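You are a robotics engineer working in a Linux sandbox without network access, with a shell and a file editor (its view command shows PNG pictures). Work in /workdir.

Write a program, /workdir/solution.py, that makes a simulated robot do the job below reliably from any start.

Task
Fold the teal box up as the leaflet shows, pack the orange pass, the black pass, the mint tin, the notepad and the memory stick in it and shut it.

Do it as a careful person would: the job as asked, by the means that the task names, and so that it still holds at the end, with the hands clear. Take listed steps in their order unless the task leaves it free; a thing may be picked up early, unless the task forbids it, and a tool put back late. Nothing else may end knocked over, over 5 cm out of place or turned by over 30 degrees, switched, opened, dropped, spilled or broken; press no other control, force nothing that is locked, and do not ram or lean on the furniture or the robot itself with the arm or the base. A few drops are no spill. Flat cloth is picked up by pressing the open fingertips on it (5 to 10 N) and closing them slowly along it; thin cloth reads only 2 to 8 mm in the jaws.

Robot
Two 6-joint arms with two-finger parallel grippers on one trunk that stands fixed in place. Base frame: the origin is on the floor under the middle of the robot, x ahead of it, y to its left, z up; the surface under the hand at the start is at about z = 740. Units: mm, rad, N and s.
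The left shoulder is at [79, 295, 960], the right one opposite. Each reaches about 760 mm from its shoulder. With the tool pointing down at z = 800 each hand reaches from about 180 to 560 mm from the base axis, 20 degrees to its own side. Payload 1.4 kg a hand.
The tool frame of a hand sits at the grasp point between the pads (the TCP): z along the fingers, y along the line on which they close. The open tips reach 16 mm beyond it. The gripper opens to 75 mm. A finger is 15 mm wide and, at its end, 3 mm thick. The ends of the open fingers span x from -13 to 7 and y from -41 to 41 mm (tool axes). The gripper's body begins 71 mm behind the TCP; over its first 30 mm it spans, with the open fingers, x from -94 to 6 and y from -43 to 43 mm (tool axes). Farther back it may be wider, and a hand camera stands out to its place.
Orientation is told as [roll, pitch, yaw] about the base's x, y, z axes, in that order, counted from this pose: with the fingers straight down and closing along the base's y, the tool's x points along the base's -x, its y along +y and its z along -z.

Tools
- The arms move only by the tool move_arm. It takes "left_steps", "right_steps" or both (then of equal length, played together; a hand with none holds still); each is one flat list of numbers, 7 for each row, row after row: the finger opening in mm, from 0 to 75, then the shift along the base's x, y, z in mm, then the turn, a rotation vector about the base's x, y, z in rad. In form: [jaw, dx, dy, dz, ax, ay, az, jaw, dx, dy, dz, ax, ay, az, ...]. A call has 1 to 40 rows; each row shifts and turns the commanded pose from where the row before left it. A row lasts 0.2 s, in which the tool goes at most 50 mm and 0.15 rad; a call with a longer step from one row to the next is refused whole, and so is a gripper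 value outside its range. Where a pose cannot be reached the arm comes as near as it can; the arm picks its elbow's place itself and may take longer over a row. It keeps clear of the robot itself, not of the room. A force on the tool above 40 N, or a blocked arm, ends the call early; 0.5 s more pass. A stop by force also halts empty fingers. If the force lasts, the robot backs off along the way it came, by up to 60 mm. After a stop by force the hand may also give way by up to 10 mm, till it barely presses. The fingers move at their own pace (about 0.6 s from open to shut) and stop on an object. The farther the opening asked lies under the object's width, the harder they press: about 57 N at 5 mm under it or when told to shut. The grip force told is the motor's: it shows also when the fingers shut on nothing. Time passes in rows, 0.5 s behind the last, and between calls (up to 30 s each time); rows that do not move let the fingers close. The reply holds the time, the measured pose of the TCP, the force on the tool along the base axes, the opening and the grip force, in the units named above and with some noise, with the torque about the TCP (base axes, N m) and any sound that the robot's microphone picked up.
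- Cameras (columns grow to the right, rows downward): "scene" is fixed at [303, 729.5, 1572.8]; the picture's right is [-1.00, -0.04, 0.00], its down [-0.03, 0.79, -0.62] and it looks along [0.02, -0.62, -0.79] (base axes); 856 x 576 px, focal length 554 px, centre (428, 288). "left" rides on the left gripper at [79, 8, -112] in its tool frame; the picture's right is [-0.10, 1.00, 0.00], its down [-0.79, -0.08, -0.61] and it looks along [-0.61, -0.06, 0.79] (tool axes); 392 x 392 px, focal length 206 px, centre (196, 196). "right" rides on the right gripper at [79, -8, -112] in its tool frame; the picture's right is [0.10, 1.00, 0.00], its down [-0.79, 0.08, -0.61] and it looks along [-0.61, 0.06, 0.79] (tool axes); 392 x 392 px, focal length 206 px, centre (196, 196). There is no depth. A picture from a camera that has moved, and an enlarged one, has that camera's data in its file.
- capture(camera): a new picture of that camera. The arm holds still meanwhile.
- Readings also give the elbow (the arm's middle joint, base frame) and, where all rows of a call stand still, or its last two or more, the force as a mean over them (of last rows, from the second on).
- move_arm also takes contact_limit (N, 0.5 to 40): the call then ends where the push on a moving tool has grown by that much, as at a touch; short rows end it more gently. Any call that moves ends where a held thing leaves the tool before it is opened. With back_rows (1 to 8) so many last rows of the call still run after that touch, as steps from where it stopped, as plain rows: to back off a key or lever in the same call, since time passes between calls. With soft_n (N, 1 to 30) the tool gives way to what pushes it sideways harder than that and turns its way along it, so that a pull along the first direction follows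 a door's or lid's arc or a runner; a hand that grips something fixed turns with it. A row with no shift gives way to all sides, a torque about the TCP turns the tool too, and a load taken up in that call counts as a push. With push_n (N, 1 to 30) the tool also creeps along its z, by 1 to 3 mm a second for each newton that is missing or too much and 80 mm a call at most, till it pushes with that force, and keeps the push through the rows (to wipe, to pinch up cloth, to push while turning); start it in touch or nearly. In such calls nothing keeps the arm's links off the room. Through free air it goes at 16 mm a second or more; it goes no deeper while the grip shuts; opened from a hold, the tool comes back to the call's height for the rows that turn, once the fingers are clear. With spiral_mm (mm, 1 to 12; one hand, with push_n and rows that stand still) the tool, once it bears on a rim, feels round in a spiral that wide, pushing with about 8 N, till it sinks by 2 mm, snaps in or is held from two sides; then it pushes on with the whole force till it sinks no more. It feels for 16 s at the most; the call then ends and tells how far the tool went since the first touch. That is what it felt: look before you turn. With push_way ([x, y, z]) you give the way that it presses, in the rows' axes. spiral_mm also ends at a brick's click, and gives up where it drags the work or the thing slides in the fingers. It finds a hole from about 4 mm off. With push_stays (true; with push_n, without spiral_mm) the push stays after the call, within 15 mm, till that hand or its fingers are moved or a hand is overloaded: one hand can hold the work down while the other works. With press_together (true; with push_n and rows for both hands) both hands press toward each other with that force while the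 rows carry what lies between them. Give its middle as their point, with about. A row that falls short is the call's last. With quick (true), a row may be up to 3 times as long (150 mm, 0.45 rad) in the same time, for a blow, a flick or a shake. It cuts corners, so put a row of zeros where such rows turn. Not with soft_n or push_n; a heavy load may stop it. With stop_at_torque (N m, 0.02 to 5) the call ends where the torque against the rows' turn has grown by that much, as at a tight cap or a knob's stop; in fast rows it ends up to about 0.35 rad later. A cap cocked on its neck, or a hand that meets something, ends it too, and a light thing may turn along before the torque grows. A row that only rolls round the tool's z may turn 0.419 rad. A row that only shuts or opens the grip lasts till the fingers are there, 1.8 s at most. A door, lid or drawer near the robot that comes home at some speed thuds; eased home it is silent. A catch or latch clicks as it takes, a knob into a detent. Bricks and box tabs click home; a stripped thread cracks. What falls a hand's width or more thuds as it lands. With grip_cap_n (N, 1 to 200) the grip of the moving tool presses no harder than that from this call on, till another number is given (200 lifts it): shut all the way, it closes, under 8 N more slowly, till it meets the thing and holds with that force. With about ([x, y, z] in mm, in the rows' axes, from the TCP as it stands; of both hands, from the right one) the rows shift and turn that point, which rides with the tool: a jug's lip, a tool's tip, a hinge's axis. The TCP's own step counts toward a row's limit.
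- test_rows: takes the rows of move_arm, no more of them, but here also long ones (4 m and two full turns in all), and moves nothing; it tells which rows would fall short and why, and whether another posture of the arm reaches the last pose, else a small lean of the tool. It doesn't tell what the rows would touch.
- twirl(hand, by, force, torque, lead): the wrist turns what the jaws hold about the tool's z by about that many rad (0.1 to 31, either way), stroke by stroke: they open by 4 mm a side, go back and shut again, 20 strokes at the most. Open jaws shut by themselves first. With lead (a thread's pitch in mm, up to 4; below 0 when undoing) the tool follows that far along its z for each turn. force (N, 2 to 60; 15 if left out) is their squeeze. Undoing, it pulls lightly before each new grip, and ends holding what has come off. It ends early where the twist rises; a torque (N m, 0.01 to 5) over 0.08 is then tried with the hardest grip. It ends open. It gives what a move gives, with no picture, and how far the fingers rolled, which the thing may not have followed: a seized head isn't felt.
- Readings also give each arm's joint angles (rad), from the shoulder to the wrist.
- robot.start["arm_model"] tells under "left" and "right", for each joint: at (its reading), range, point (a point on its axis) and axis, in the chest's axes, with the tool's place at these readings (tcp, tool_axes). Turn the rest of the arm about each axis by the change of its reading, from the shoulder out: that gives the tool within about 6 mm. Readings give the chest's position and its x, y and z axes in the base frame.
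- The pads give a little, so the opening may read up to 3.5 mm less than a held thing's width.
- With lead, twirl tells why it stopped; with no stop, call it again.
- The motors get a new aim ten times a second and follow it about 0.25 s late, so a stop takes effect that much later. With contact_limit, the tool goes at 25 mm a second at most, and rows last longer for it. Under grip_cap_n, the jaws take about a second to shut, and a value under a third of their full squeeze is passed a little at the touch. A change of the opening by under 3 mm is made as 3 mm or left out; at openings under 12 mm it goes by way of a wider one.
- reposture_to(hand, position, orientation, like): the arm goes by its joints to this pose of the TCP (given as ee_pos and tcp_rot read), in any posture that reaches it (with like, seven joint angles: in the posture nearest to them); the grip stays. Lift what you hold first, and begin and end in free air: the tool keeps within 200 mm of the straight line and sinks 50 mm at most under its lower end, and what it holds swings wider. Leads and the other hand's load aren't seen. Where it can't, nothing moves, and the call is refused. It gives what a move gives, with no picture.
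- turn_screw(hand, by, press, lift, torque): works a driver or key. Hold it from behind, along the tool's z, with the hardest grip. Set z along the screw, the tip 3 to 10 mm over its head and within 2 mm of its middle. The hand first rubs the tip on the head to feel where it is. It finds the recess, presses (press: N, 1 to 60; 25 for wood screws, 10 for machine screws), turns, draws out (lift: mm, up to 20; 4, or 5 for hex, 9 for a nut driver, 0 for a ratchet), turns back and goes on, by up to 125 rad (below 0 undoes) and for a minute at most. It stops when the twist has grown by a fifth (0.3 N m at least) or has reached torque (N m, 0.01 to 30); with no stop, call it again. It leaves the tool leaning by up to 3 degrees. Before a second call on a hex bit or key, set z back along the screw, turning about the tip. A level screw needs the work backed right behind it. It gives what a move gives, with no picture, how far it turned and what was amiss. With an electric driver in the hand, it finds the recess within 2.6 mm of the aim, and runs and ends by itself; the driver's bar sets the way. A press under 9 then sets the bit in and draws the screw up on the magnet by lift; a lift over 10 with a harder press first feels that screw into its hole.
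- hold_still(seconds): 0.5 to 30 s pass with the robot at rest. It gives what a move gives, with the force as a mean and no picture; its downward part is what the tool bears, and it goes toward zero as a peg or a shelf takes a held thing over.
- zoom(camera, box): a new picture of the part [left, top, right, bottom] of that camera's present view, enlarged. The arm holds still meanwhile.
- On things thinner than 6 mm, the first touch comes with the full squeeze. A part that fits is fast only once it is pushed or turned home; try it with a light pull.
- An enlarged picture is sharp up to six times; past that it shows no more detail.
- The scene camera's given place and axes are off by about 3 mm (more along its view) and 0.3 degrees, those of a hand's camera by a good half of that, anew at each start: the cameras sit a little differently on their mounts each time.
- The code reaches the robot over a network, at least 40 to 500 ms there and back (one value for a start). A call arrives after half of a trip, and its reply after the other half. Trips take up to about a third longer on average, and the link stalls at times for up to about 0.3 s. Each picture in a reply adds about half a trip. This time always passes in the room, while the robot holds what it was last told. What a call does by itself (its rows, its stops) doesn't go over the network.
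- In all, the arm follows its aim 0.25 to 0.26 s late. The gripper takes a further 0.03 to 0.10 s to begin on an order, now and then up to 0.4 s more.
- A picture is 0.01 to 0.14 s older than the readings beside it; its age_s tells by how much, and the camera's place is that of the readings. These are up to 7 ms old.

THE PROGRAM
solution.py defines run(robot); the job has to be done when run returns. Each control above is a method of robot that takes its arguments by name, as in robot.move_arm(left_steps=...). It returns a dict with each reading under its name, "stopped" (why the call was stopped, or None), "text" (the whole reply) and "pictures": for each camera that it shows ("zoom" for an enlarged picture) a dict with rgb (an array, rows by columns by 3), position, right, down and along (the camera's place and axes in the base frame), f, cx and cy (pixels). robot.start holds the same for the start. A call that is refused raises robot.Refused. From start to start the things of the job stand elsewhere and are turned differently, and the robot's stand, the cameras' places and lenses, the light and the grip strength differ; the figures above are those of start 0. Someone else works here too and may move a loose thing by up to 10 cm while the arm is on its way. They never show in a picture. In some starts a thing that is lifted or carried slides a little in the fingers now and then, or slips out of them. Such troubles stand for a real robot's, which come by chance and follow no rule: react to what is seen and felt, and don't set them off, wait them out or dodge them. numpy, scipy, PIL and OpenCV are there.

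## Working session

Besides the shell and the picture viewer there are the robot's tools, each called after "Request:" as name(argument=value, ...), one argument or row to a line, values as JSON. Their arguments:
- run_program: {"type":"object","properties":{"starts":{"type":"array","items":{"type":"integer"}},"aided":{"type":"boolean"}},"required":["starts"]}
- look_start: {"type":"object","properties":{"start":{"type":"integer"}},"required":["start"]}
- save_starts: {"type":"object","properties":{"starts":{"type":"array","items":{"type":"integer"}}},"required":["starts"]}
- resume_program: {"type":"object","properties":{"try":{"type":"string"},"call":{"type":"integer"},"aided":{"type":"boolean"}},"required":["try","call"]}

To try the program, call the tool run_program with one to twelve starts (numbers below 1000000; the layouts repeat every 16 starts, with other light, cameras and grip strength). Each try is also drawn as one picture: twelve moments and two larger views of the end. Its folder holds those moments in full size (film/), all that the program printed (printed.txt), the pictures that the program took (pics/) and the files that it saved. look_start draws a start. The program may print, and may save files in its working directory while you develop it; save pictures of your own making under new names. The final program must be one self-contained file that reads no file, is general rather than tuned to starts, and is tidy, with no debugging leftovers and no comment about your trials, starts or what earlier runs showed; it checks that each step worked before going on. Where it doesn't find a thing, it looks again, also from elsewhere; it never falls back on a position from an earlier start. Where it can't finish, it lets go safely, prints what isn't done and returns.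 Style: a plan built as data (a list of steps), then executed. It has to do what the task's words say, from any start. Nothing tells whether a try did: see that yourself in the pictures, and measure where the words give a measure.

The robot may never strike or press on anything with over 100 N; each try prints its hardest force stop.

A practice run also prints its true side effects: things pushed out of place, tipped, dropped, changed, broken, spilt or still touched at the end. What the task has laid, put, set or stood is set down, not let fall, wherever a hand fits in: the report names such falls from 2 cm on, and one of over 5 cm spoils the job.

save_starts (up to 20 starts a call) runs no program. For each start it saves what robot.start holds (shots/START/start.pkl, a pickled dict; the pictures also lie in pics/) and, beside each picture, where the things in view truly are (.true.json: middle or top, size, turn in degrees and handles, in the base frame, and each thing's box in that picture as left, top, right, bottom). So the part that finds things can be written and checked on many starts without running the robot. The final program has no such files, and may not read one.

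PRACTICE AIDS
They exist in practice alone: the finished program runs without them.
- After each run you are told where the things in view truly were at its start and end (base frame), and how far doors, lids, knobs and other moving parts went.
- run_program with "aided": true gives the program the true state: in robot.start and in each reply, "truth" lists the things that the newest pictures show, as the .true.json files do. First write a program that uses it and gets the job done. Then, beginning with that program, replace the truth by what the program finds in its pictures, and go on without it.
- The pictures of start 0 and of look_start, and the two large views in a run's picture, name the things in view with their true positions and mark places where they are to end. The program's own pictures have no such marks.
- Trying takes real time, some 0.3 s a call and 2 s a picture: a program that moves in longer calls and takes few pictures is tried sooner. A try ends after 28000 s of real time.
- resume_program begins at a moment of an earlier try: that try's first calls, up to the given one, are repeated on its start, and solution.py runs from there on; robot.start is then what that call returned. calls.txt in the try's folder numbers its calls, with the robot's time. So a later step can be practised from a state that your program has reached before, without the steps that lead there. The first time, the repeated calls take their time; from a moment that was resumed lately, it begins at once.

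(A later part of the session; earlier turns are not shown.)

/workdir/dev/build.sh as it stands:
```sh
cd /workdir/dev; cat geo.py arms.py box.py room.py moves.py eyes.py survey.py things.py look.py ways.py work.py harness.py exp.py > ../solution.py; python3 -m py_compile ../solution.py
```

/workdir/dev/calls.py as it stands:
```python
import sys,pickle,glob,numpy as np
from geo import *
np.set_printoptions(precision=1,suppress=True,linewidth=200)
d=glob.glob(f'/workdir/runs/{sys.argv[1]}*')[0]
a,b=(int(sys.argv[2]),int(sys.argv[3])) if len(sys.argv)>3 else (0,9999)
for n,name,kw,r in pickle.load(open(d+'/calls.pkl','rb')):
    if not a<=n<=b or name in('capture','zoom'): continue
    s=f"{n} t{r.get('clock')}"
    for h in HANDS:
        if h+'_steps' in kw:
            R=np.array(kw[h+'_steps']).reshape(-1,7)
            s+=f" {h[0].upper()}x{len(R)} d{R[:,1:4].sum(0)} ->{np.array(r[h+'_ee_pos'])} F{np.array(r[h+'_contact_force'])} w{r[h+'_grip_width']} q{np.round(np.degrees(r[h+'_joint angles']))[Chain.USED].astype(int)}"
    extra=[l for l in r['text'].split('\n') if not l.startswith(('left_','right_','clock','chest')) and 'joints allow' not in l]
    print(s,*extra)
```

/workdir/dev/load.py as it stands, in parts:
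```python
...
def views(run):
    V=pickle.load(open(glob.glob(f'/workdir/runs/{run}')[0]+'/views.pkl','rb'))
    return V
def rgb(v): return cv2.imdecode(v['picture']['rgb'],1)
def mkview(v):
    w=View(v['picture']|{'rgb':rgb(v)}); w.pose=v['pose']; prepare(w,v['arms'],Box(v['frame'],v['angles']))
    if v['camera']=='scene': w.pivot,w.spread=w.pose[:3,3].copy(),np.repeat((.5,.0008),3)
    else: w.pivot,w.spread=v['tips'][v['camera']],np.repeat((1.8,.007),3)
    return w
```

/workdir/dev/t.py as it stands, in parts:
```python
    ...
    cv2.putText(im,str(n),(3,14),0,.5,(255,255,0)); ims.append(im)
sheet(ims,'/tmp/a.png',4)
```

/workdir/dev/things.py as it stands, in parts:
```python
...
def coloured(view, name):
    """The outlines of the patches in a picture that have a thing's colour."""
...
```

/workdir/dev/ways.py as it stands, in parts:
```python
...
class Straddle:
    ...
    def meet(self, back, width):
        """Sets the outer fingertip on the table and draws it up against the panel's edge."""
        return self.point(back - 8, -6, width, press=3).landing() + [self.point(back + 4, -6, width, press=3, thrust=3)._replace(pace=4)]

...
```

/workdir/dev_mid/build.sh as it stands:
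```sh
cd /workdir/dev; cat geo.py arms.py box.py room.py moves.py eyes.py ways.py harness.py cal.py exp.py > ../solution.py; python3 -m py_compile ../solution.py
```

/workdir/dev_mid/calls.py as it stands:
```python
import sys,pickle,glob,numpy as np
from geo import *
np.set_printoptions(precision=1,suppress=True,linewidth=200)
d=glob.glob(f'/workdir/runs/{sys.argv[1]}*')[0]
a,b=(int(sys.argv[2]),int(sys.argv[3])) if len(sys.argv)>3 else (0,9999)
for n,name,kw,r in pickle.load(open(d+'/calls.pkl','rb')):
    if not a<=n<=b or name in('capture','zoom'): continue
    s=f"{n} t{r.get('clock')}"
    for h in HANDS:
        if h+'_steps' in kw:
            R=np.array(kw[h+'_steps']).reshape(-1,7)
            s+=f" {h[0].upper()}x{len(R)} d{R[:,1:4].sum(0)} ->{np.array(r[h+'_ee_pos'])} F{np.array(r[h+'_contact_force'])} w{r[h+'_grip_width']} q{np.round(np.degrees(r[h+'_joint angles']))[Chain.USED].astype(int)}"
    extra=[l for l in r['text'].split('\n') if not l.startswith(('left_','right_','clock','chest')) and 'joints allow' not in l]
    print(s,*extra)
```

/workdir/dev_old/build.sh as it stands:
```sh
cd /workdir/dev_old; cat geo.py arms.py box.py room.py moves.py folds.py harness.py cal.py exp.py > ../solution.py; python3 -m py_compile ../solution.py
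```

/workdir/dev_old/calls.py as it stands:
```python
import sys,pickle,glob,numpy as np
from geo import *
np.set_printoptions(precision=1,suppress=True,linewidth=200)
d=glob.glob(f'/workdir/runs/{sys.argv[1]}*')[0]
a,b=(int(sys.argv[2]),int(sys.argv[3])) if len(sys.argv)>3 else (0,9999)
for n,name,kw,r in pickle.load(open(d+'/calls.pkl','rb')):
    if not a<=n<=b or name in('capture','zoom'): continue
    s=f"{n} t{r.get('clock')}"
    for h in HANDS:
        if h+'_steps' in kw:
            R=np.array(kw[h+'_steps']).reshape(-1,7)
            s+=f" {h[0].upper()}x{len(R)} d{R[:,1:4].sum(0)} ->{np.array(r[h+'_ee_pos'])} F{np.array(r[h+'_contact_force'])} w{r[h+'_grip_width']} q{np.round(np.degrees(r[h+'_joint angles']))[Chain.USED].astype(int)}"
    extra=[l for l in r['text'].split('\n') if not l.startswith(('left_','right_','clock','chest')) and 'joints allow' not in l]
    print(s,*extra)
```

```bash
cd /workdir/dev
for s in 3 4 14; do echo == $s; sed -n '/STEP 1 /,/STEP 2 /p' ../runs/077_start$s/log.txt | cut -c1-170 | head -22; done; echo; sed -n '/STEP 20 /,$p' ../runs/077_start3/log.txt | cut -c1-170 | head -70; grep -B6 -A3 STOP ../runs/077_start6/log.txt ../runs/077_start9/log.txt -h| cut -c1-200
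```

```text
== 3
[48] STEP 1 Fetch black pass t 75 cpu 9
[50]   spot bla r 0.91 595,-503,126 e1,1 z748
[50]  carry black pass right 21 lean 36.0 [ 395. -561.  108.]
[52]   spot bla r 0.72 591,-497,61 e-3,7 z748
[52] TROUBLE the black pass has moved
[60]   spot bla r 0.86 594,-503,123 e0,1 z748
[62]   spot bla r 0.91 595,-503,124 e1,0 z748
[62]  carry black pass right 21 lean 36.0 [ 395. -561.  107.]
[65]   spot bla r 0.72 590,-496,64 e-4,8 z748
[65] TROUBLE the black pass has moved
[73]   spot bla r 0.84 594,-502,122 e-1,1 z748
[75]   spot bla r 0.9 595,-503,126 e1,1 z748
[75]  carry black pass right 21 lean 36.0 [ 395. -561.  109.]
[78]   spot bla r 0.72 592,-497,0 e-2,7 z748
[78] TROUBLE the black pass has moved
[86]   spot bla r 0.85 594,-502,123 e0,1 z748
[88]   spot bla r 0.91 595,-503,127 e1,1 z748
[88]  carry black pass right 21 lean 36.0 [ 395. -561.  110.]
[91]   spot bla r 0.72 591,-496,64 e-3,7 z748
[91] TROUBLE the black pass has moved
[99]   spot bla r 0.85 594,-503,122 e0,1 z748
[99] STEP 2 Fetch mint tin t 130 cpu 12
== 4
[49] STEP 1 Fetch black pass t 71 cpu 9
[51]   spot bla r 0.88 629,-373,-2 e1,-2 z748
[51]  carry black pass right 21 lean 36.0 [ 523. -433.  -11.]
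[53]   spot bla r 0.75 624,-375,119 e-3,-4 z748
[53] TROUBLE the black pass has moved
[61]   spot bla r 0.86 628,-372,1 e1,0 z748
[63]   spot bla r 0.87 629,-371,0 e1,0 z748
[63]  carry black pass right 21 lean 36.0 [ 523. -433.   -9.]
[66]   spot bla r 0.76 624,-374,120 e-3,-3 z748
[66] TROUBLE the black pass has moved
[74]   spot bla r 0.89 628,-371,0 e1,0 z748
[76]   spot bla r 0.88 629,-372,-1 e2,0 z748
[76]  carry black pass right 21 lean 36.0 [ 523. -433.  -10.]
[79]   spot bla r 0.75 625,-375,121 e-3,-4 z748
[79] TROUBLE the black pass has moved
[87]   spot bla r 0.86 629,-371,0 e2,0 z748
[89]   spot bla r 0.88 629,-372,-1 e2,-1 z748
[89]  carry black pass right 21 lean 36.0 [ 523. -433.  -10.]
[92]   spot bla r 0.86 631,-372,0 e3,-1 z748
[94]   grip 20.2 [-3.  0. -3.]
[100]   spot bla r 0.86 523,-427,-7 e1,0 z748
[102]   spot bla r 0.94 525,-427,-12 e2,0 z748
== 14
[67] STEP 1 Fetch black pass t 126 cpu 10
[69]   spot bla r 0.77 704,-237,38 e0,-1 z748
[69]  carry black pass right 21 lean 49.0 [ 481. -296.   32.]
[72]   spot bla r 0.52 689,-62,-158 e-14,174 z748
[72] TROUBLE the black pass isn't where it was
[80]   spot bla r 0.78 704,-238,39 e0,-2 z748
[81]   spot bla r 0.79 704,-237,38 e0,-1 z748
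[81]  carry black pass right 21 lean 49.0 [ 481. -296.   33.]
[84]   spot bla r 0.52 691,-56,-156 e-12,180 z748
[84] TROUBLE the black pass isn't where it was
[92]   spot bla r 0.78 703,-237,38 e-1,0 z748
[93]   spot bla r 0.78 703,-236,38 e-1,1 z748
[93]  carry black pass right 21 lean 49.0 [ 481. -296.   33.]
[96] TROUBLE the black pass isn't where it was
[126]   spot bla r 0.82 706,-238,35 e2,-2 z748
[142]   spot bla r 0.7 705,-238,38 e0,-2 z748
[144]   spot bla r 0.78 703,-238,28 e-1,-2 z748
[160]   spot bla r 0.71 706,-237,24 e2,-1 z748
[162]   spot bla r 0.67 706,-246,-162 e2,-9 z748
[176]   spot bla r 0.7 705,-237,38 e1,-1 z748
[178]   spot bla r 0.8 705,-238,37 e1,-2 z748
[178]  carry black pass right 21 lean 49.0 [ 481. -296.   32.]

[602] STEP 20 Pack orange pass t 1150 cpu 63
[604]   spot ora r 0.94 291,-482,118 e2,2 z748
[604]  carry orange pass right 21 lean 0.0 [339. -70. 173.]
[607]   spot ora r 0.93 291,-483,119 e2,1 z748
[609]   grip 20.5 [ 2. -2. -1.]
[612]  see rs 192/299 395,-53,-8 e5,-2,0 r3,-2,1
[617]   spot ora r 0.92 336,-67,174 e1,2 z751
[617] STEP 21 Pack black pass t 1185 cpu 64
[619]   spot bla r 0.91 595,-501,128 e1,3 z748
[619]  carry black pass right 58 lean 38.0 [446. -80. 172.]
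[621]   spot bla r 0.92 596,-502,126 e2,2 z748
[623]   grip 0.2 [-1. -3.  2.]
[623] TROUBLE the black pass isn't gripped as meant
[631]   spot bla r 0.77 599,-533,121 e-1,4 z748
[633]   spot bla r 0.91 600,-536,130 e0,1 z748
[633]  carry black pass right 21 lean 36.0 [446. -80. 172.]
[636]   spot bla r 0.74 597,-533,120 e-3,3 z748
[638]   grip 20.3 [ 0.  4. -1.]
[641]  see rs 125/286 395,-54,-8 e5,-3,0 r5,1,-1
[643]  see rsr 267/447 395,-53,-8 e5,-2,0 r4,2,-1 r0,-3,3
[648]   spot bla r 0.9 459,-83,173 e1,0 z751
[650]   spot bla r 0.76 461,-85,164 e4,-2 z751
[650]  carry black pass right 21 lean 24.0 [446. -80. 172.]
[652]   spot bla r 0.83 458,-83,172 e1,0 z751
[654]   grip 20.3 [-0.  1. -3.]
[657]  see rs 156/263 396,-52,-7 e6,-2,0 r3,-1,2
[662]   spot bla r 0.91 444,-81,174 e1,0 z751
[662] STEP 22 Pack mint tin t 1266 cpu 67
[664]   spot min l 0.84 272,261,-121 e0,0 z749
[664]  carry mint tin right 47 lean 48.0 [ 270.  337. -101.]
[664] route 0.17
[667]   spot min r 0.87 275,262,-123 e3,2 z749
[669]   grip 47.0 [-0.  2.  4.]
[670] LEFT 7 10
[675] TROUBLE the mint tin slipped out
[681] route 0.2
[684]   spot min l 0.84 270,261,-124 e1,0 z749
[686]   spot min l 0.86 270,261,-125 e0,0 z749
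[687]   spot min l 0.85 270,262,-125 e1,1 z749
[688]   spot min l 0.85 270,261,-125 e1,0 z749
[689]   spot min l 0.85 270,262,-125 e1,1 z749
[690]   spot min l 0.85 270,262,-125 e1,1 z749
[691]   spot min l 0.85 270,263,-128 e1,2 z749
[692]   spot min l 0.85 270,263,-128 e1,2 z749
  File "solution.py", line 2205, in run
    main(robot)
    ~~~~^^^^^^^
  File "solution.py", line 2253, in main
    execute(job,plan)
    ~~~~~~~^^^^^^^^^^
  File "solution.py", line 2142, in execute
    raise Trouble(f"the {step.name} doesn't stay as it should")
solmod.Trouble: the mint tin doesn't stay as it should
[692] END cpu 70 clock None
[502]   lift 71 68.7 61.8 G 0.0
[506]  see rs 280/305 413,86,-6 e1,0,0 r0,0,0 T5~3(1) Lw-5~3(0)
[506]  settle [0.93] r(90, 20, -13) 
[515]   lift 71 67.5 60.6 G 0.1
[519]  see rs 280/301 415,92,-6 e2,0,0 r0,0,0 T5~3(1) Lw-5~3(0)
[519]  settle [0.93] r(90, 20, -13) 
[521] STOP stopped in row 7 (right hand): the force on the tool passed its limit at 40 N (the readings are from after the stop); the commanded pose is now the measured one []
[521] TROUBLE an arm was stopped (stopped in row 7 (right hand): the force on the tool passed its limit at 40 N (the readings are from after the stop); the commanded pose is now the measured one)
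[529]  see rs 299/324 415,92,-6 e1,0,0 r1,0,0 T5~3(1) Lw-5~3(0)
[529]  settle [0.92] l(90, 20, -13) 
--
[141]   lift 66 65.3 60.4 G 5.1
[145]  see rs 250/258 447,-31,-12 e0,1,0 r0,0,0 Ls14~1(14)
[145]  settle [0.98] r(-90, 0, 20) 
[156]   lift 65 65.3 57.1 47.2 45.9 39.6 G 1.8
[160]  see rs 226/234 449,-31,-12 e0,1,0 r-1,0,0 Ls36~1(35)
[160]  settle [0.96] r(-90, 0, 20) 
[170] STOP stopped in row 7 (right hand): the force on the tool passed its limit at 40 N (the readings are from after the stop); the commanded pose is now the measured one []
[170] TROUBLE an arm was stopped (stopped in row 7 (right hand): the force on the tool passed its limit at 40 N (the readings are from after the stop); the commanded pose is now the measured one)
[178]  see rs 11/177 460,-86,-41 e-3,-50,-25 r0,0,0 Ls25~16(68)!
[180]  see rsr 145/464 451,-32,-14 e1,1,0 r0,0,0 r0,0,0 Ls36~25(58)!
```

```bash
cd /workdir/dev; cat look.py; cat room.py
```

```text
# ---------------------------------------------------------------- looking

class Eyes:
    """Keeps the room as the cameras show it."""

    def __init__(self, hands):
        self.hands, self.body, self.room = hands, hands.body, hands.room
        self.wide = View(self.body.robot.start["pictures"]["scene"])
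        self.off = dict.fromkeys(HANDS, np.eye(4))

    def take(self, camera, points=None):
        """A picture that is ready for matching; the scene's is enlarged to some points."""
        crop = None
        if camera == "scene" and points is not None:
            px, size = self.wide.project(points).reshape(-1, 2), vec(*self.wide.teal.shape[::-1])
            half = size * np.clip(((np.ptp(px, axis=0) + 50) / size).max(), 0.25, 1) / 2
            middle = np.clip((px.min(0) + px.max(0)) / 2, half, size - half)
            crop = np.r_[middle - half, middle + half].round().tolist()
        view = self.body.look(camera, crop)
        keep(self.hands, camera, view)  # DEV
        prepare(view, [balls(arm, arm.now(), arm.width)[0] for arm in self.body.arm.values()], self.room.box)
        view.camera = camera
        if camera == "scene":
            view.pivot, view.spread = view.pose[:3, 3].copy(), np.repeat((0.5, 0.0008), 3)
        else:
            view.pivot, view.spread = put(self.body.arm[camera].now(), TIP), np.repeat((1.8, 0.007), 3)
        return view

    def visit(self, hand, target, away=220, swing=0):
        """Takes a hand to where its camera sees a point from above, and gives that picture; None where it can't."""
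        arm, options = self.hands.arm[hand], []
        for yaw, lean, more in grid((0, -25, 25, -50, 50, -80, 80), (0, 15, 30, 45), (0, 50, 110)):
            heading = bearing(arm, target)
            goal = looking(arm, target, tool(heading + swing + yaw, lean, heading), away + more)
            centres, inside = balls(arm, goal, 75)
            room = min(1, self.room.score(centres, inside), box_room(centres, self.room.box) / 3)
            options.append((room - abs(yaw) / 300 - lean / 150 - more / 400, room, goal))
        _, room, goal = max(options, key=score_of)
        if room < 0.3:
            return None
        other = self.hands.arm[OTHER[hand]]
        crowded = apart(balls(arm, goal, 75)[0], balls(other, other.goal, 75)[0]).min() < 70
        self.hands.arrive((PARK if crowded else {}) | {hand: goal}, {hand: 75})
        return self.take(hand)

    def survey(self):
        """Finds the blank, the errors of the scene camera and of the arms, the leaflet and the loose things."""
        for _ in range(3):
            self.hands.arrive(PARK)
            self.room.box, share = find_blank(self.take("scene"))
            view = self.take("scene", self.room.box.corners())
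            self.room.box = blank = locate(view, self.room.box, (0.01, 1e-5))[0]
            self.body.scene = locate(view, blank, (3, 0.005))[1] @ self.body.scene
            world(blank)  # DEV
            ahead = [self.calibrate(hand) for hand in HANDS] if share > 0.4 else [None]
            if all(ahead):
                break
        else:
            raise Trouble("the flat box wasn't found")
        leaflet = find_leaflet(ahead + [self.take("scene")], blank)
        if leaflet is not None:
            self.room.things["leaflet"] = leaflet
        self.seek(list(LOOKS))
        self.room.edge = min(blank.frame[0, 3] - 160, *(frame[0, 3] - 30 for frame in self.room.things.values()))
        across = [frame[1, 3] for frame in self.room.things.values()]
        self.room.span = min(across) - 60, max(across) + 60
        say("survey edge", round(self.room.edge), *[f"{k[:3]}{xyyaw(f).round()}" for k, f in self.room.things.items()])

    def calibrate(self, hand):
        """Learns an arm's errors from pictures of the flat blank. If they agree, gives a picture of what lies beyond it."""
        arm, shots, view = self.hands.arm[hand], [], None
        for goal in survey_poses(arm, self.room):
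            self.hands.arrive({hand: goal}, {hand: 75})
            shot = self.take(hand)
            edges = match_outline(shot, self.room.box)
            if edges:
                shots.append((shot, edges))
                if len(shots) in (1, 3):
                    fit_arm(arm, shots)
        while len(shots) > 4 and not view:
            misfit = fit_arm(arm, shots)
            shots.pop(misfit.argmax())
            if misfit.max() < 0.8:
                self.hands.arrive({hand: pose((330, 230 * arm.side, 1010), tool(-20 * arm.side, 48, -20 * arm.side))})
                view = self.take(hand)
        self.hands.arrive(PARK)
        return view

    def spot(self, name, view):
        """Notes where a picture shows a thing. Tells whether it does."""
        likeness, frame = find_thing(view, name, self.room.box) if view else (0, None)
        if likeness > 0.68:
            self.room.things[name] = frame
        if view: spotted(name, view, likeness, frame)  # DEV
        return likeness > 0.68

    def seek(self, names):
        """Looks for things from more and more places, till all are found."""
        def pictures():
            self.hands.arrive(PARK, dict.fromkeys(HANDS, 75))
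            yield from map(self.take, ("scene", *HANDS))
            box = self.room.box
            for hand in HANDS:
                yield self.visit(hand, box.frame[:3, 3], 280)
            for (x, y), (hand, arm) in grid([(560, 400), (330, 420), (560, 120), (280, 120), (450, 600)], self.hands.arm.items()):
                yield self.visit(hand, vec(x, y * arm.side, TABLE), 330)

        for view in pictures():
            names = [name for name in names if not self.spot(name, view)]
            if not names:
                return
        raise Trouble(f"the {' and the '.join(names)} can't be found")

    def inspect(self, name):
        """Finds a thing and takes a close look at it."""
        for swing in (0, 40, -40):
            place = self.room.things[name][:3, 3]
            if self.spot(name, self.visit(nearer(place), place, 200, swing)):
                return
            self.seek([name])

    def see(self, ranges=None):
        """Brings the box up to date. Ranges are the limits of the angles that may have changed much."""
        ranges, box = ranges or {}, self.room.box
        loose = [name for names in ranges for name in np.atleast_1d(names)]
        spread = np.r_[25, 25, 8, [0.3 if box.latched and name in LATCHED else 25 if name in loose else 1.5 if abs(box.angles[name]) < 3 else 3 for name in NAMES[1:]]]
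        near = [hand for hand, arm in self.body.arm.items() if distance(arm.goal, PARK[hand]) > 50]
        views = [self.take(camera, box.corners()) for camera in near + ["scene"]]
        for turn_ in range(5):
            found, covariance, corrections, sought, seen = fit(search(box, views, ranges), box, spread, views)
            unsure = [names for names in ranges if not settled(found, np.atleast_1d(names), covariance, sought, seen)]
            lost = seen.sum() < max(40, 0.5 * sought.sum())
            saw(found, views, ranges, covariance, corrections, sought, seen)  # DEV
            if turn_ == 4 or not lost and (not unsure or turn_ >= 2):
                break
            panel = "floor" if lost else np.atleast_1d(unsure[0])[-1]
            target = found.corners()[NAMES.index(panel)].mean(0)
            view = self.visit((nearer(target), OTHER[nearer(target)])[turn_ % 2], target, 290 if lost else 210, 40 * (turn_ // 2))
            views += [view] * bool(view)
        self.room.box = found
        self.off |= {view.camera: inv(correction) for view, correction in zip(views, corrections)}

    def move_for(self, hand, planned=HOME):
        """What takes strokes from where they were planned to the box, as this hand has to aim at it."""
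        return self.off[hand] @ self.room.box.frame @ inv(planned)


def settled(box, names, covariance, sought, seen):
    """Whether the pictures tell well enough how far these creases are folded together."""
    pick = np.isin(NAMES, names)
    weights, angle = np.r_[0, 0, pick], sum(box.angles[name] for name in names)
    matters = 1 if "ear" in names[0] or angle > 40 else 0.5
    return np.sqrt(weights @ covariance @ weights) * matters < 3.5 and seen[pick].sum() >= 0.4 * sought[pick].sum()


def bearing(arm, point):
    return np.degrees(np.arctan2(point[1] - 300 * arm.side, point[0] - 60))


def stretch(frame):
    """How far a place lies from the nearer shoulder."""
    return np.hypot(frame[0, 3] - 60, abs(frame[1, 3]) - 300)


def nearer(point):
    return "left" if point[1] > 0 else "right"

# ---------------------------------------------------------------- keeping clear

SIZES = {"orange pass": (64, 94, 15), "black pass": (64, 94, 15), "mint tin": (61, 47, 19), "notepad": (51, 38, 18),
         "memory stick": (70, 30, 18), "leaflet": (6, 440, 320)}
FINGER_BALLS = np.array([(x, z, r) for z, r, xs in ((13, 2.5, (-3, 3)), (3, 3, (-11, -4, 3)), (-10, 5, (-23, -10, 2)),
                         (-25, 8, (-36, -18, 0)), (-42, 11, (-55, -30, -4)), (-55, 14, (-88, -62, -35, -7))) for x in xs])
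HAND_BALLS = np.array([(x, y, -74, 17) for x in (-81, -43, -5) for y in (-52, -18, 18, 52)]
                      + [(-44.5, 0, z, 32) for z in (-105, -140, -175)] + [(-85, 0, -100, 14)]
                      + [(x, 0, -125, 9) for x in (0, 25, 50)] + [(84, 0, -122, 24)])
FINGERS = 2 * len(FINGER_BALLS)
BALLS = np.array([(x, side * r, z) for side in (1, -1) for x, z, r in FINGER_BALLS] + list(HAND_BALLS[:, :3]))
OPENING = np.outer(np.sign(BALLS[:, 1]) * (np.arange(len(BALLS)) < FINGERS), (0, 0.5, 0))
RADII = np.r_[FINGER_BALLS[:, 2], FINGER_BALLS[:, 2], HAND_BALLS[:, 3], 38, 42, [36] * 5, 48]
AMPLE = np.where(RADII < 10, 6.0, 14.0)
OUTERMOST = FINGERS + np.array([0, 3, 8, 11, 12, 14, 19, 20, 21])
# The closed fingers' edges: x and half thickness at each z of the tool.
_Z = np.arange(16, -56, -2.0)
FINGER_EDGES = np.array([(x, side * np.interp(-z, (-16, 0, 15, 40, 55), (3, 6, 12, 22, 30)), z) for z in _Z for side in (-1, 1)
                         for x in (6.5, -np.interp(-z, (-16, 0, 20, 40, 55), (6, 18, 38, 60, 100)))])


def posture(arm, poses):
    """For true poses: the joint angles, how far they lie inside their ranges, and the elbow, wrist joint and wrist."""
    r = poses[..., :3, :3]
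    wrist = poses[..., :3, 3] - r @ vec(44.1, 0, 166.3)
    d = wrist - vec(60, 300 * arm.side, 960) - arm.errors[6:9]
    bearing = np.arctan2(d[..., 1], d[..., 0])
    out = np.stack([np.cos(bearing), np.sin(bearing), 0 * bearing], -1)
    across = (np.cross((0, 0, 1), out)[..., None, :] @ r)[..., 0, :]
    pitch = np.arctan2((out * r[..., 2]).sum(-1), r[..., 2, 2]) % (2 * np.pi)
    x, z = np.hypot(d[..., 0], d[..., 1]) - 20 - 74 * np.sin(pitch), d[..., 2] - 74 * np.cos(pitch)
    fold = (x ** 2 + z ** 2 - 264 ** 2 - 252.2 ** 2) / (2 * 264 * 252.2)
    bend = np.arccos(np.clip(fold, -1, 1))
    upper = np.arctan2(x, z) - np.arctan2(252.2 * np.sin(bend), 264 + 252.2 * np.cos(bend))
    q = np.stack([-arm.side * bearing, upper, bend + 0.24, pitch - upper - bend - 0.24,
                  np.pi / 2 + arm.side * np.arcsin(across[..., 2]), -arm.side * np.arctan2(across[..., 0], across[..., 1])], -1)
    low, high = arm.chain.range.T
    inside = np.minimum(q - arm.errors[:6] - low, high - q + arm.errors[:6]).min(-1)
    inside = np.minimum(inside, np.where(fold < 1, bend - 0.45, 0.55 - fold))
    along = lambda angle: out * np.sin(angle)[..., None] + vec(0, 0, 1) * np.cos(angle)[..., None]
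    joint = wrist - 74 * along(pitch)
    return q, inside, (joint - 252.2 * along(upper + bend), joint, wrist, along(pitch + np.pi / 2))


def hand_balls(poses, jaws):
    """The middles of balls that fill the hand."""
    local = BALLS + np.asarray(jaws, float)[..., None, None] * OPENING
    return poses[..., None, :3, 3] + local @ np.swapaxes(poses[..., :3, :3], -1, -2)


def balls(arm, poses, jaws):
    """The same for the hand and the forearm, and how far the joints lie inside their ranges."""
    _, inside, (elbow, joint, wrist, normal) = posture(arm, poses)
    links = [wrist - 45 * normal] + [joint + (elbow - joint) * k / 6 for k in range(7)]
    return np.concatenate([hand_balls(poses, jaws), np.stack(links, -2)], -2), inside


def ordered(arm, poses, pushes, jaws):
    """The balls where the controller takes the hand to be: it sees the command, which lies beyond a pushing hand."""
    q = posture(arm, poses)[0] - arm.errors[:6]
    return balls(arm, arm.chain.forward(q + arm.effort(q, pushes) / Arm.STIFFNESS)[0], jaws)


def apart(a, b, some=slice(None)):
    """For each pose of one hand's balls and each of the other's, the least gap between them."""
    radii = RADII[some]
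    gaps = cdist(a[..., some, :].reshape(-1, 3), b[..., some, :].reshape(-1, 3))
    gaps = gaps.reshape(len(gaps) // len(radii), len(radii), -1, len(radii))
    return ((gaps - radii[:, None, None]).min(1) - radii).min(-1)


def off_stand(centres):
    """The gaps between a hand's balls and the robot's stand."""
    x, z = np.maximum(centres[..., 0] - 140, 0), np.maximum(centres[..., 2] - 880, 0)
    return np.sqrt(x * x + z * z) - 18 - RADII[:centres.shape[-2]]


def off_block(points, frame, size):
    """The distances of points from a block that stands on a frame."""
    beyond = np.maximum(np.abs(put(inv(frame), points) - (0, 0, size[2] / 2)) - np.divide(size, 2), 0)
    return np.sqrt(dot(beyond, beyond))


def blocks(name):
    """The sizes of blocks that make up a thing."""
    return [(58, 94, 11.5), (68, 21, 17)] if "pass" in name else [SIZES[name]]


def footprint(name, frame):
    """Points all over a thing's underside."""
    return put(frame, np.array(grid(*[np.linspace(-0.5, 0.5, int(size / 25) + 2) for size in SIZES[name][:2]], [0])) * SIZES[name])


def box_room(centres, box, touched=()):
    """The room that the box leaves a hand: 1 is ample, below 0 they touch. Touched names what its fingers are meant to meet."""
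    count = centres.shape[-2]
    gaps = box.distances(centres) - RADII[:count, None]
    gaps[..., :len(BALLS) if "palm" in touched else FINGERS, [name in touched for name in NAMES]] = np.inf
    return (gaps.min(-1) / AMPLE[:count]).min(-1)


class Room:
    """The box, the other things, those laid in it, and the least x and the span of y at which there is sure to be table."""

    def __init__(self, box):
        self.box = box
        self.edge, self.span = 0.0, (0.0, 0.0)
        self.things, self.laid = {}, set()

    def in_the_way(self, boxes):
        """The loose things that the box would come near in any of these states."""
        return [name for name, frame in self.things.items() if name != "leaflet" and frame[2, 3] == TABLE
                and min(box.distances(footprint(name, frame)).min() for box in boxes) < 14]

    def score(self, centres, inside, touched=()):
        """The room that all but the box leaves a hand."""
        x, y, z = np.moveaxis(centres, -1, 0)
        shoulder = np.sqrt((x - 60) ** 2 + (np.abs(y) - 300) ** 2 + np.maximum(np.abs(z - 950) - 50, 0) ** 2) - 55
        gaps = np.where(RADII < 6 * bool(touched), 99, z - TABLE)
        for name in self.things.keys() - set(touched):
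            near = x > 480 if name == "leaflet" else z < TABLE + 65
            gaps[near] = np.minimum(gaps[near], off_block(centres[near], self.things[name], SIZES[name]))
        room = np.minimum(np.minimum(off_stand(centres) / 25, (shoulder - RADII) / 45), (gaps - RADII) / AMPLE)
        return np.minimum(room.min(-1), inside / 0.3)
```

```bash
cd /workdir/dev; sed -n 1,125p things.py; cat load.py; python calls.py 077_start9 161 171 | cut -c1-260;  python calls.py 077_start6 507 522 | cut -c1-200
```

```text
# ---------------------------------------------------------------- finding the loose things and the leaflet

# Each thing's hue (None for black), and the blocks of it that have this colour: lowest and highest corner.
_PASS = [((-26, -42, 11), (26, 35, 12)), ((-33.5, -10.5, 3), (33.5, 10.5, 16))]
LOOKS = {"orange pass": ((11, 36), _PASS), "black pass": (None, _PASS), "mint tin": ((100, 165), [((-30, -23, 12), (30, 23, 19))]),
         "notepad": ((42, 75), [((-25.5, -19, 0), (25.5, 19, 18))]), "memory stick": ((-20, 10), [((-35, -15, 0), (35, 15, 18))])}


def coloured(view, name):
    """The outlines of the patches in a picture that have a thing's colour."""
    hue, saturation, value = cv2.split(cv2.cvtColor(cv2.GaussianBlur(view.rgb, (0, 0), 0.7), cv2.COLOR_RGB2HSV))
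    if LOOKS[name][0]:
        low, high = LOOKS[name][0]
        mask = ((hue - low) % 360 < high - low) & (saturation > (0.27 if name == "mint tin" else 0.42)) & (value > 22)
    else:
        around = cv2.morphologyEx(value, cv2.MORPH_CLOSE, np.ones((81, 81)))
        mask = (value < 0.42 * around) & (value < 85) & (view.tint < 0.2 * value + 6)
    outlines = lambda mask: cv2.findContours(mask.astype(np.uint8), cv2.RETR_EXTERNAL, cv2.CHAIN_APPROX_NONE)[0]
    filled = cv2.fillPoly(np.zeros(mask.shape, np.uint8), outlines(mask & (view.hidden < 0.5)), 1)
    return outlines(cv2.morphologyEx(filled, cv2.MORPH_OPEN, np.ones((3, 3))))


def on_level(view, px, z):
    ray = view.pose[:3, :3] @ np.r_[(px - view.centre) / view.f, 1]
    return view.pose[:3, 3] + ray * (z - view.pose[2, 3]) / min(ray[2], -0.01)


def ground(box, point):
    """The height on which a thing lies at a place."""
    return TABLE + CARD * (box.distances(vec(*point[:2], TABLE + 1))[0] < 1)


def find_thing(view, name, box):
    """How well a thing's shape fits the best patch of its colour (0 to 1), and its frame there."""
    blocks = np.array([grid(*zip(*block)) for block in LOOKS[name][1]], float)
    raised = box.corners()[..., 2].max(1) > TABLE + 25
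    shown = np.pad((view.hidden < 0.5) & (silhouette(box, view, view.pose, some=raised) == 0), 30)
    best = (0.0, None)
    for outline in coloured(view, name):
        middle = on_level(view, outline.mean((0, 1)), TABLE + 13)
        area = cv2.contourArea(outline) * (put(inv(view.pose), middle)[2] / view.f) ** 2
        if not (len(outline) > 20 and 0.25 < area / np.prod(SIZES[name][:2]) < 2.5 and 120 < middle[0] < 900 and -660 < middle[1] < 760):
            continue
        corner, z = outline.min((0, 1)) - 30, ground(box, middle)
        patch = cv2.fillPoly(np.zeros(np.ptp(outline, axis=(0, 1))[::-1] + 60, np.uint8), [outline - corner], 1)
        counted = shown[corner[1] + 30:, corner[0] + 30:][:len(patch), :patch.shape[1]] | patch

        def overlap(place):
            frame, shape = pose((*place[:2], z), rot((0, 0, np.radians(place[2])))), np.zeros_like(patch)
            for px in view.project(put(frame, blocks)) - corner:
                cv2.fillConvexPoly(shape, cv2.convexHull((16 * px).astype(np.int32)), 1, shift=4)
            both, either, either_shown = map(np.count_nonzero, (shape & patch, shape | patch, (shape | patch) & counted))
            return both / (0.3 * either + 0.7 * either_shown), frame, place

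        fits = [overlap(vec(*middle[:2], yaw)) for yaw in range(0, 360, 20)]
        for step, count in ((6, 12), (4, 8), (3, 6), (3, 4), (2, 4), (2, 4), (2, 3), (1, 3), (1, 2), (1, 2), (1, 2), (0.5, 2), (0.5, 1)):
            fits = [max([f] + [overlap(f[2] + step * way) for way in np.r_[np.eye(3), -np.eye(3)]], key=score_of) for f in fits]
            fits = sorted(fits, key=score_of)[-count:]
        best = max(best, fits[0][:2], key=score_of)
    return best


def find_leaflet(views, box):
    """The leaflet's frame: that of the leaning plane on which its teal drawings lie alike in several pictures."""
    drawings = [view.teal * (1 - view.hidden) * (1 - cv2.dilate(silhouette(box, view, view.pose), np.ones((9, 9)))) for view in views]
    spots = np.array(grid([0], range(-520, 521, 8), range(15, 260, 8)), float)
    best = (0, None)
    for x, yaw in grid(np.arange(box.frame[0, 3] + 100, 900, 6), np.radians(range(-24, 25, 3))):
        frame = flat_pose(x, 0, yaw) @ pose(r=rot((0, np.radians(27), 0)))
        votes = sum(sample(teal, view.project(put(frame, spots))) for teal, view in zip(drawings, views)) > 1.5
        best = max(best, (votes.sum(), frame, votes), key=score_of)
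    return best[1] @ pose((0, np.percentile(spots[best[2], 1], (1, 99)).mean(), 0)) if best[0] > 60 else None
import sys,pickle,types,glob,json,time
import numpy as np
PARTS=open('/workdir/dev/build.sh').read().split('cat ')[1].split(' >')[0].split()
m=types.ModuleType('solmod'); sys.modules['solmod']=m
exec(compile(''.join(open('/workdir/dev/'+p).read() for p in PARTS),'/workdir/solution.py','exec'),m.__dict__)
m.say=lambda *a: print(*a)
globals().update({k:v for k,v in m.__dict__.items() if not k.startswith('__')})
from tools import sheet
np.set_printoptions(precision=1,suppress=True,linewidth=200)
def views(run):
    V=pickle.load(open(glob.glob(f'/workdir/runs/{run}')[0]+'/views.pkl','rb'))
    return V
def rgb(v): return cv2.imdecode(v['picture']['rgb'],1)
def mkview(v):
    w=View(v['picture']|{'rgb':rgb(v)}); w.pose=v['pose']; prepare(w,v['arms'],Box(v['frame'],v['angles']))
    if v['camera']=='scene': w.pivot,w.spread=w.pose[:3,3].copy(),np.repeat((.5,.0008),3)
    else: w.pivot,w.spread=v['tips'][v['camera']],np.repeat((1.8,.007),3)
    return w
161 t293.5 Rx1 d[ 3.  -2.9  0.3] ->[293.9 -14.6 839. ] F[-0.4  0.1 -0.7] w66.0 q[ 54  32  96  48  91 -23]
162 t295.9 Rx9 d[ -4.3  -3.1 -92.3] ->[297.2 -13.5 760.7] F[-3.1 -2.7  5.5] w56.8 q[ 54  41 101  32  94 -22]
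163 t297.4 Rx4 d[33.  -2.8  6.1] ->[307.2 -17.3 760.9] F[-0.9  4.   2.5] w57.1 q[ 53  42 100  34  93 -24]
164 t298.2 Rx1 d[ 3.9 -0.8 -0.1] ->[307.6 -18.1 760. ] F[-5.5  0.3  5.1] w57.4 q[ 52  42 100  34  92 -24]
165 t299.1 Rx1 d[ 3.6 -0.8 -0.1] ->[309.1 -18.6 759.9] F[-8.5 -2.7  5.2] w57.4 q[ 52  42  99  34  92 -24]
166 t299.9 Rx1 d[ 2.5 -0.5 -0.1] ->[314.9 -20.5 760.1] F[-3.8 -0.6  3.3] w57.1 q[ 52  42  99  34  92 -25]
167 t302.1 Rx8 d[-36.9 -18.9 -41.9] ->[313.2 -19.7 756.3] F[-2.8  2.1 20.5] w54.5 q[ 51  44  98  36  91 -26]
168 t305.6 Rx14 d[-5.8  1.  -0.5] ->[313.8 -20.1 756. ] F[-2.6 -0.4 21.6] w45.5 q[ 51  43  98  35  91 -26]
169 t308.2 Rx8 d[19.3 -6.2 -2.3] ->[329.8 -24.  756.6] F[-4.1  1.5 19.9] w14.5 q[ 49  45  94  38  91 -28]
170 t310.5 Rx7 d[ 53.3   7.8 -17.7] ->[335.4 -29.4 761.4] F[3.4 2.1 2.2] w6.9 q[ 40  60  69  65  70 -39] stops so far: 1, the hardest at 40 N stopped in row 7 (right hand): the force on the tool passed its limit at 40 N (the readings are from after the stop); 
171 t311.9 Lx4 d[-2.   0.6  0.6] ->[246.1 471.9 990.8] F[-1.1 -1.3 -1.1] w0.0 q[-36   4  98  79  91 -36] stops so far: 1, the hardest at 40 N
507 t1059.1 Rx1 d[ 2.5  8.5 -2.1] ->[380.8 -92.1 829.8] F[-2.9 -3.6  0. ] w70.8 q[ 32  23 112  26  98  37]
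508 t1061.7 Rx9 d[-13.3  -8.6 -94.9] ->[379.7 -91.9 760. ] F[-6.  -1.2 16.6] w70.8 q[ 32  32 119   9  96  37]
509 t1063.3 Rx4 d[11.3 33.3 10.3] ->[378.7 -87.5 758.6] F[-4.  -4.6 16.6] w71.1 q[ 33  33 116  12  98  37]
510 t1064.3 Rx1 d[1.  7.8 0. ] ->[378.9 -86.6 758.2] F[-3.9 -8.2 13.7] w71.1 q[ 34  34 115  14  99  38]
511 t1065.4 Rx1 d[0.8 8.  0. ] ->[378.9 -85.5 757.2] F[-3.9 -7.8 15.7] w71.4 q[ 35  35 114  16 101  38]
512 t1066.4 Rx1 d[0.8 8.1 0. ] ->[379.2 -81.8 757.3] F[-1.6 -7.6 11.2] w71.1 q[ 35  35 112  17 102  39]
513 t1067.4 Rx1 d[0.5 5.4 0. ] ->[380.2 -77.3 757.1] F[-4.2 -8.9 13.6] w71.1 q[ 36  36 111  17 102  40]
514 t1070.4 Rx8 d[-56.9 -70.5 -44.8] ->[376.  -84.9 752.2] F[-3.  -1.4 29. ] w67.5 q[ 35  35 114  15 100  37]
515 t1072.8 Rx7 d[33.  58.2  6.1] ->[379.1 -70.2 773. ] F[-1.9 -7.2 24.4] w60.6 q[ 45  53  79  57 121  46]
516 t1075.6 Rx10 d[ 26.7 -24.3  82.2] ->[384.3 -76.3 784.1] F[ 3.2  4.2 -1.5] w74.7 q[ 44  52  80  57 123  45]
517 t1077.8 Rx7 d[ -4.4 -19.2  43.3] ->[381.  -91.6 831.7] F[ 3.8  3.9 -0.2] w71.7 q[ 32  23 112  26  98  37]
520 t1080.0 Rx1 d[ 2.2  8.1 -2.3] ->[383.2 -85.7 832.2] F[-4.7 -3.9 -0.6] w71.7 q[ 33  24 111  27  98  38]
521 t1082.2 Rx9 d[-13.   -8.6 -94.8] ->[380.2 -86.3 761. ] F[ 0.2 -0.3  0.5] w71.7 q[ 32  32 117  11  96  38] stops so far: 1, the hardest at 40 N stopped in row 7 (right hand): the force on the tool 
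522 t1083.8 Lx4 d[-1.8 -1.5  0.3] ->[256.5 476.2 990.3] F[ 0.8 -0.2  0.3] w0.0 q[-35   3  99  75  92 -37] stops so far: 1, the hardest at 40 N
```

```bash
cd /workdir/dev; export OMP_NUM_THREADS=1; cat > /tmp/v.py <<'E'
import sys; sys.path.insert(0,'/workdir/dev')
from load import *
ims=[]
for run,ns in (('077_start3',(50,52,621)),('077_start4',(53,)),('077_start14',(69,72))):
    for v in views(run):
        if v['n'] in ns:
            w=mkview(v); im=np.ascontiguousarray(rgb(v))
            cv2.drawContours(im,coloured(w,'black pass'),-1,(255,0,0),1)
            cv2.putText(im,f"{run[4:]} {v['n']}",(5,20),0,.6,(255,255,0),2)
            ims.append(im)
from PIL import Image
Image.fromarray(np.vstack([np.hstack(ims[:3]),np.hstack(ims[3:6])])).save('/tmp/a.png')
E
python /tmp/v.py; sed -n '/^\[178\]/,/STEP 9/p' ../runs/077_start9/log.txt | cut -c1-150
```

```text
[178]  see rs 11/177 460,-86,-41 e-3,-50,-25 r0,0,0 Ls25~16(68)!
[180]  see rsr 145/464 451,-32,-14 e1,1,0 r0,0,0 r0,0,0 Ls36~25(58)!
[183]  see rsrl 242/602 452,-32,-14 e2,1,0 r0,0,0 r1,1,0 l0,0,1 Ls58~3(58)
[186]  see rsrlr 312/695 452,-33,-14 e2,1,0 r0,0,0 r1,0,0 l0,0,1 r0,0,0 Ls58~2(58)
[189]  see rsrlrl 391/778 452,-33,-14 e2,1,0 r0,0,0 r1,0,0 l-1,0,1 r0,0,0 l1,0,0 Ls59~2(58)
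[189] STEP 8 Push left side t 347 cpu 32
[189]  settle [0.85] l(-120, 10, 0, -45) r(72, -55, 135, 18, 90) 
[194]  see lrs 448/506 452,-35,-14 e2,-2,0 l-2,2,0 r1,-2,0
[201]   push 155 160.6 short -1.7 trim [ 4. -1. -7.]
[206]  see lrs 479/518 456,-32,-16 e1,-1,0 l-2,0,1 r1,-2,0 Lf-42~1(-44) Lb-44~1(-44) Ls94~1(96)
[206] STEP 9 Push left front ear t 385 cpu 33
```

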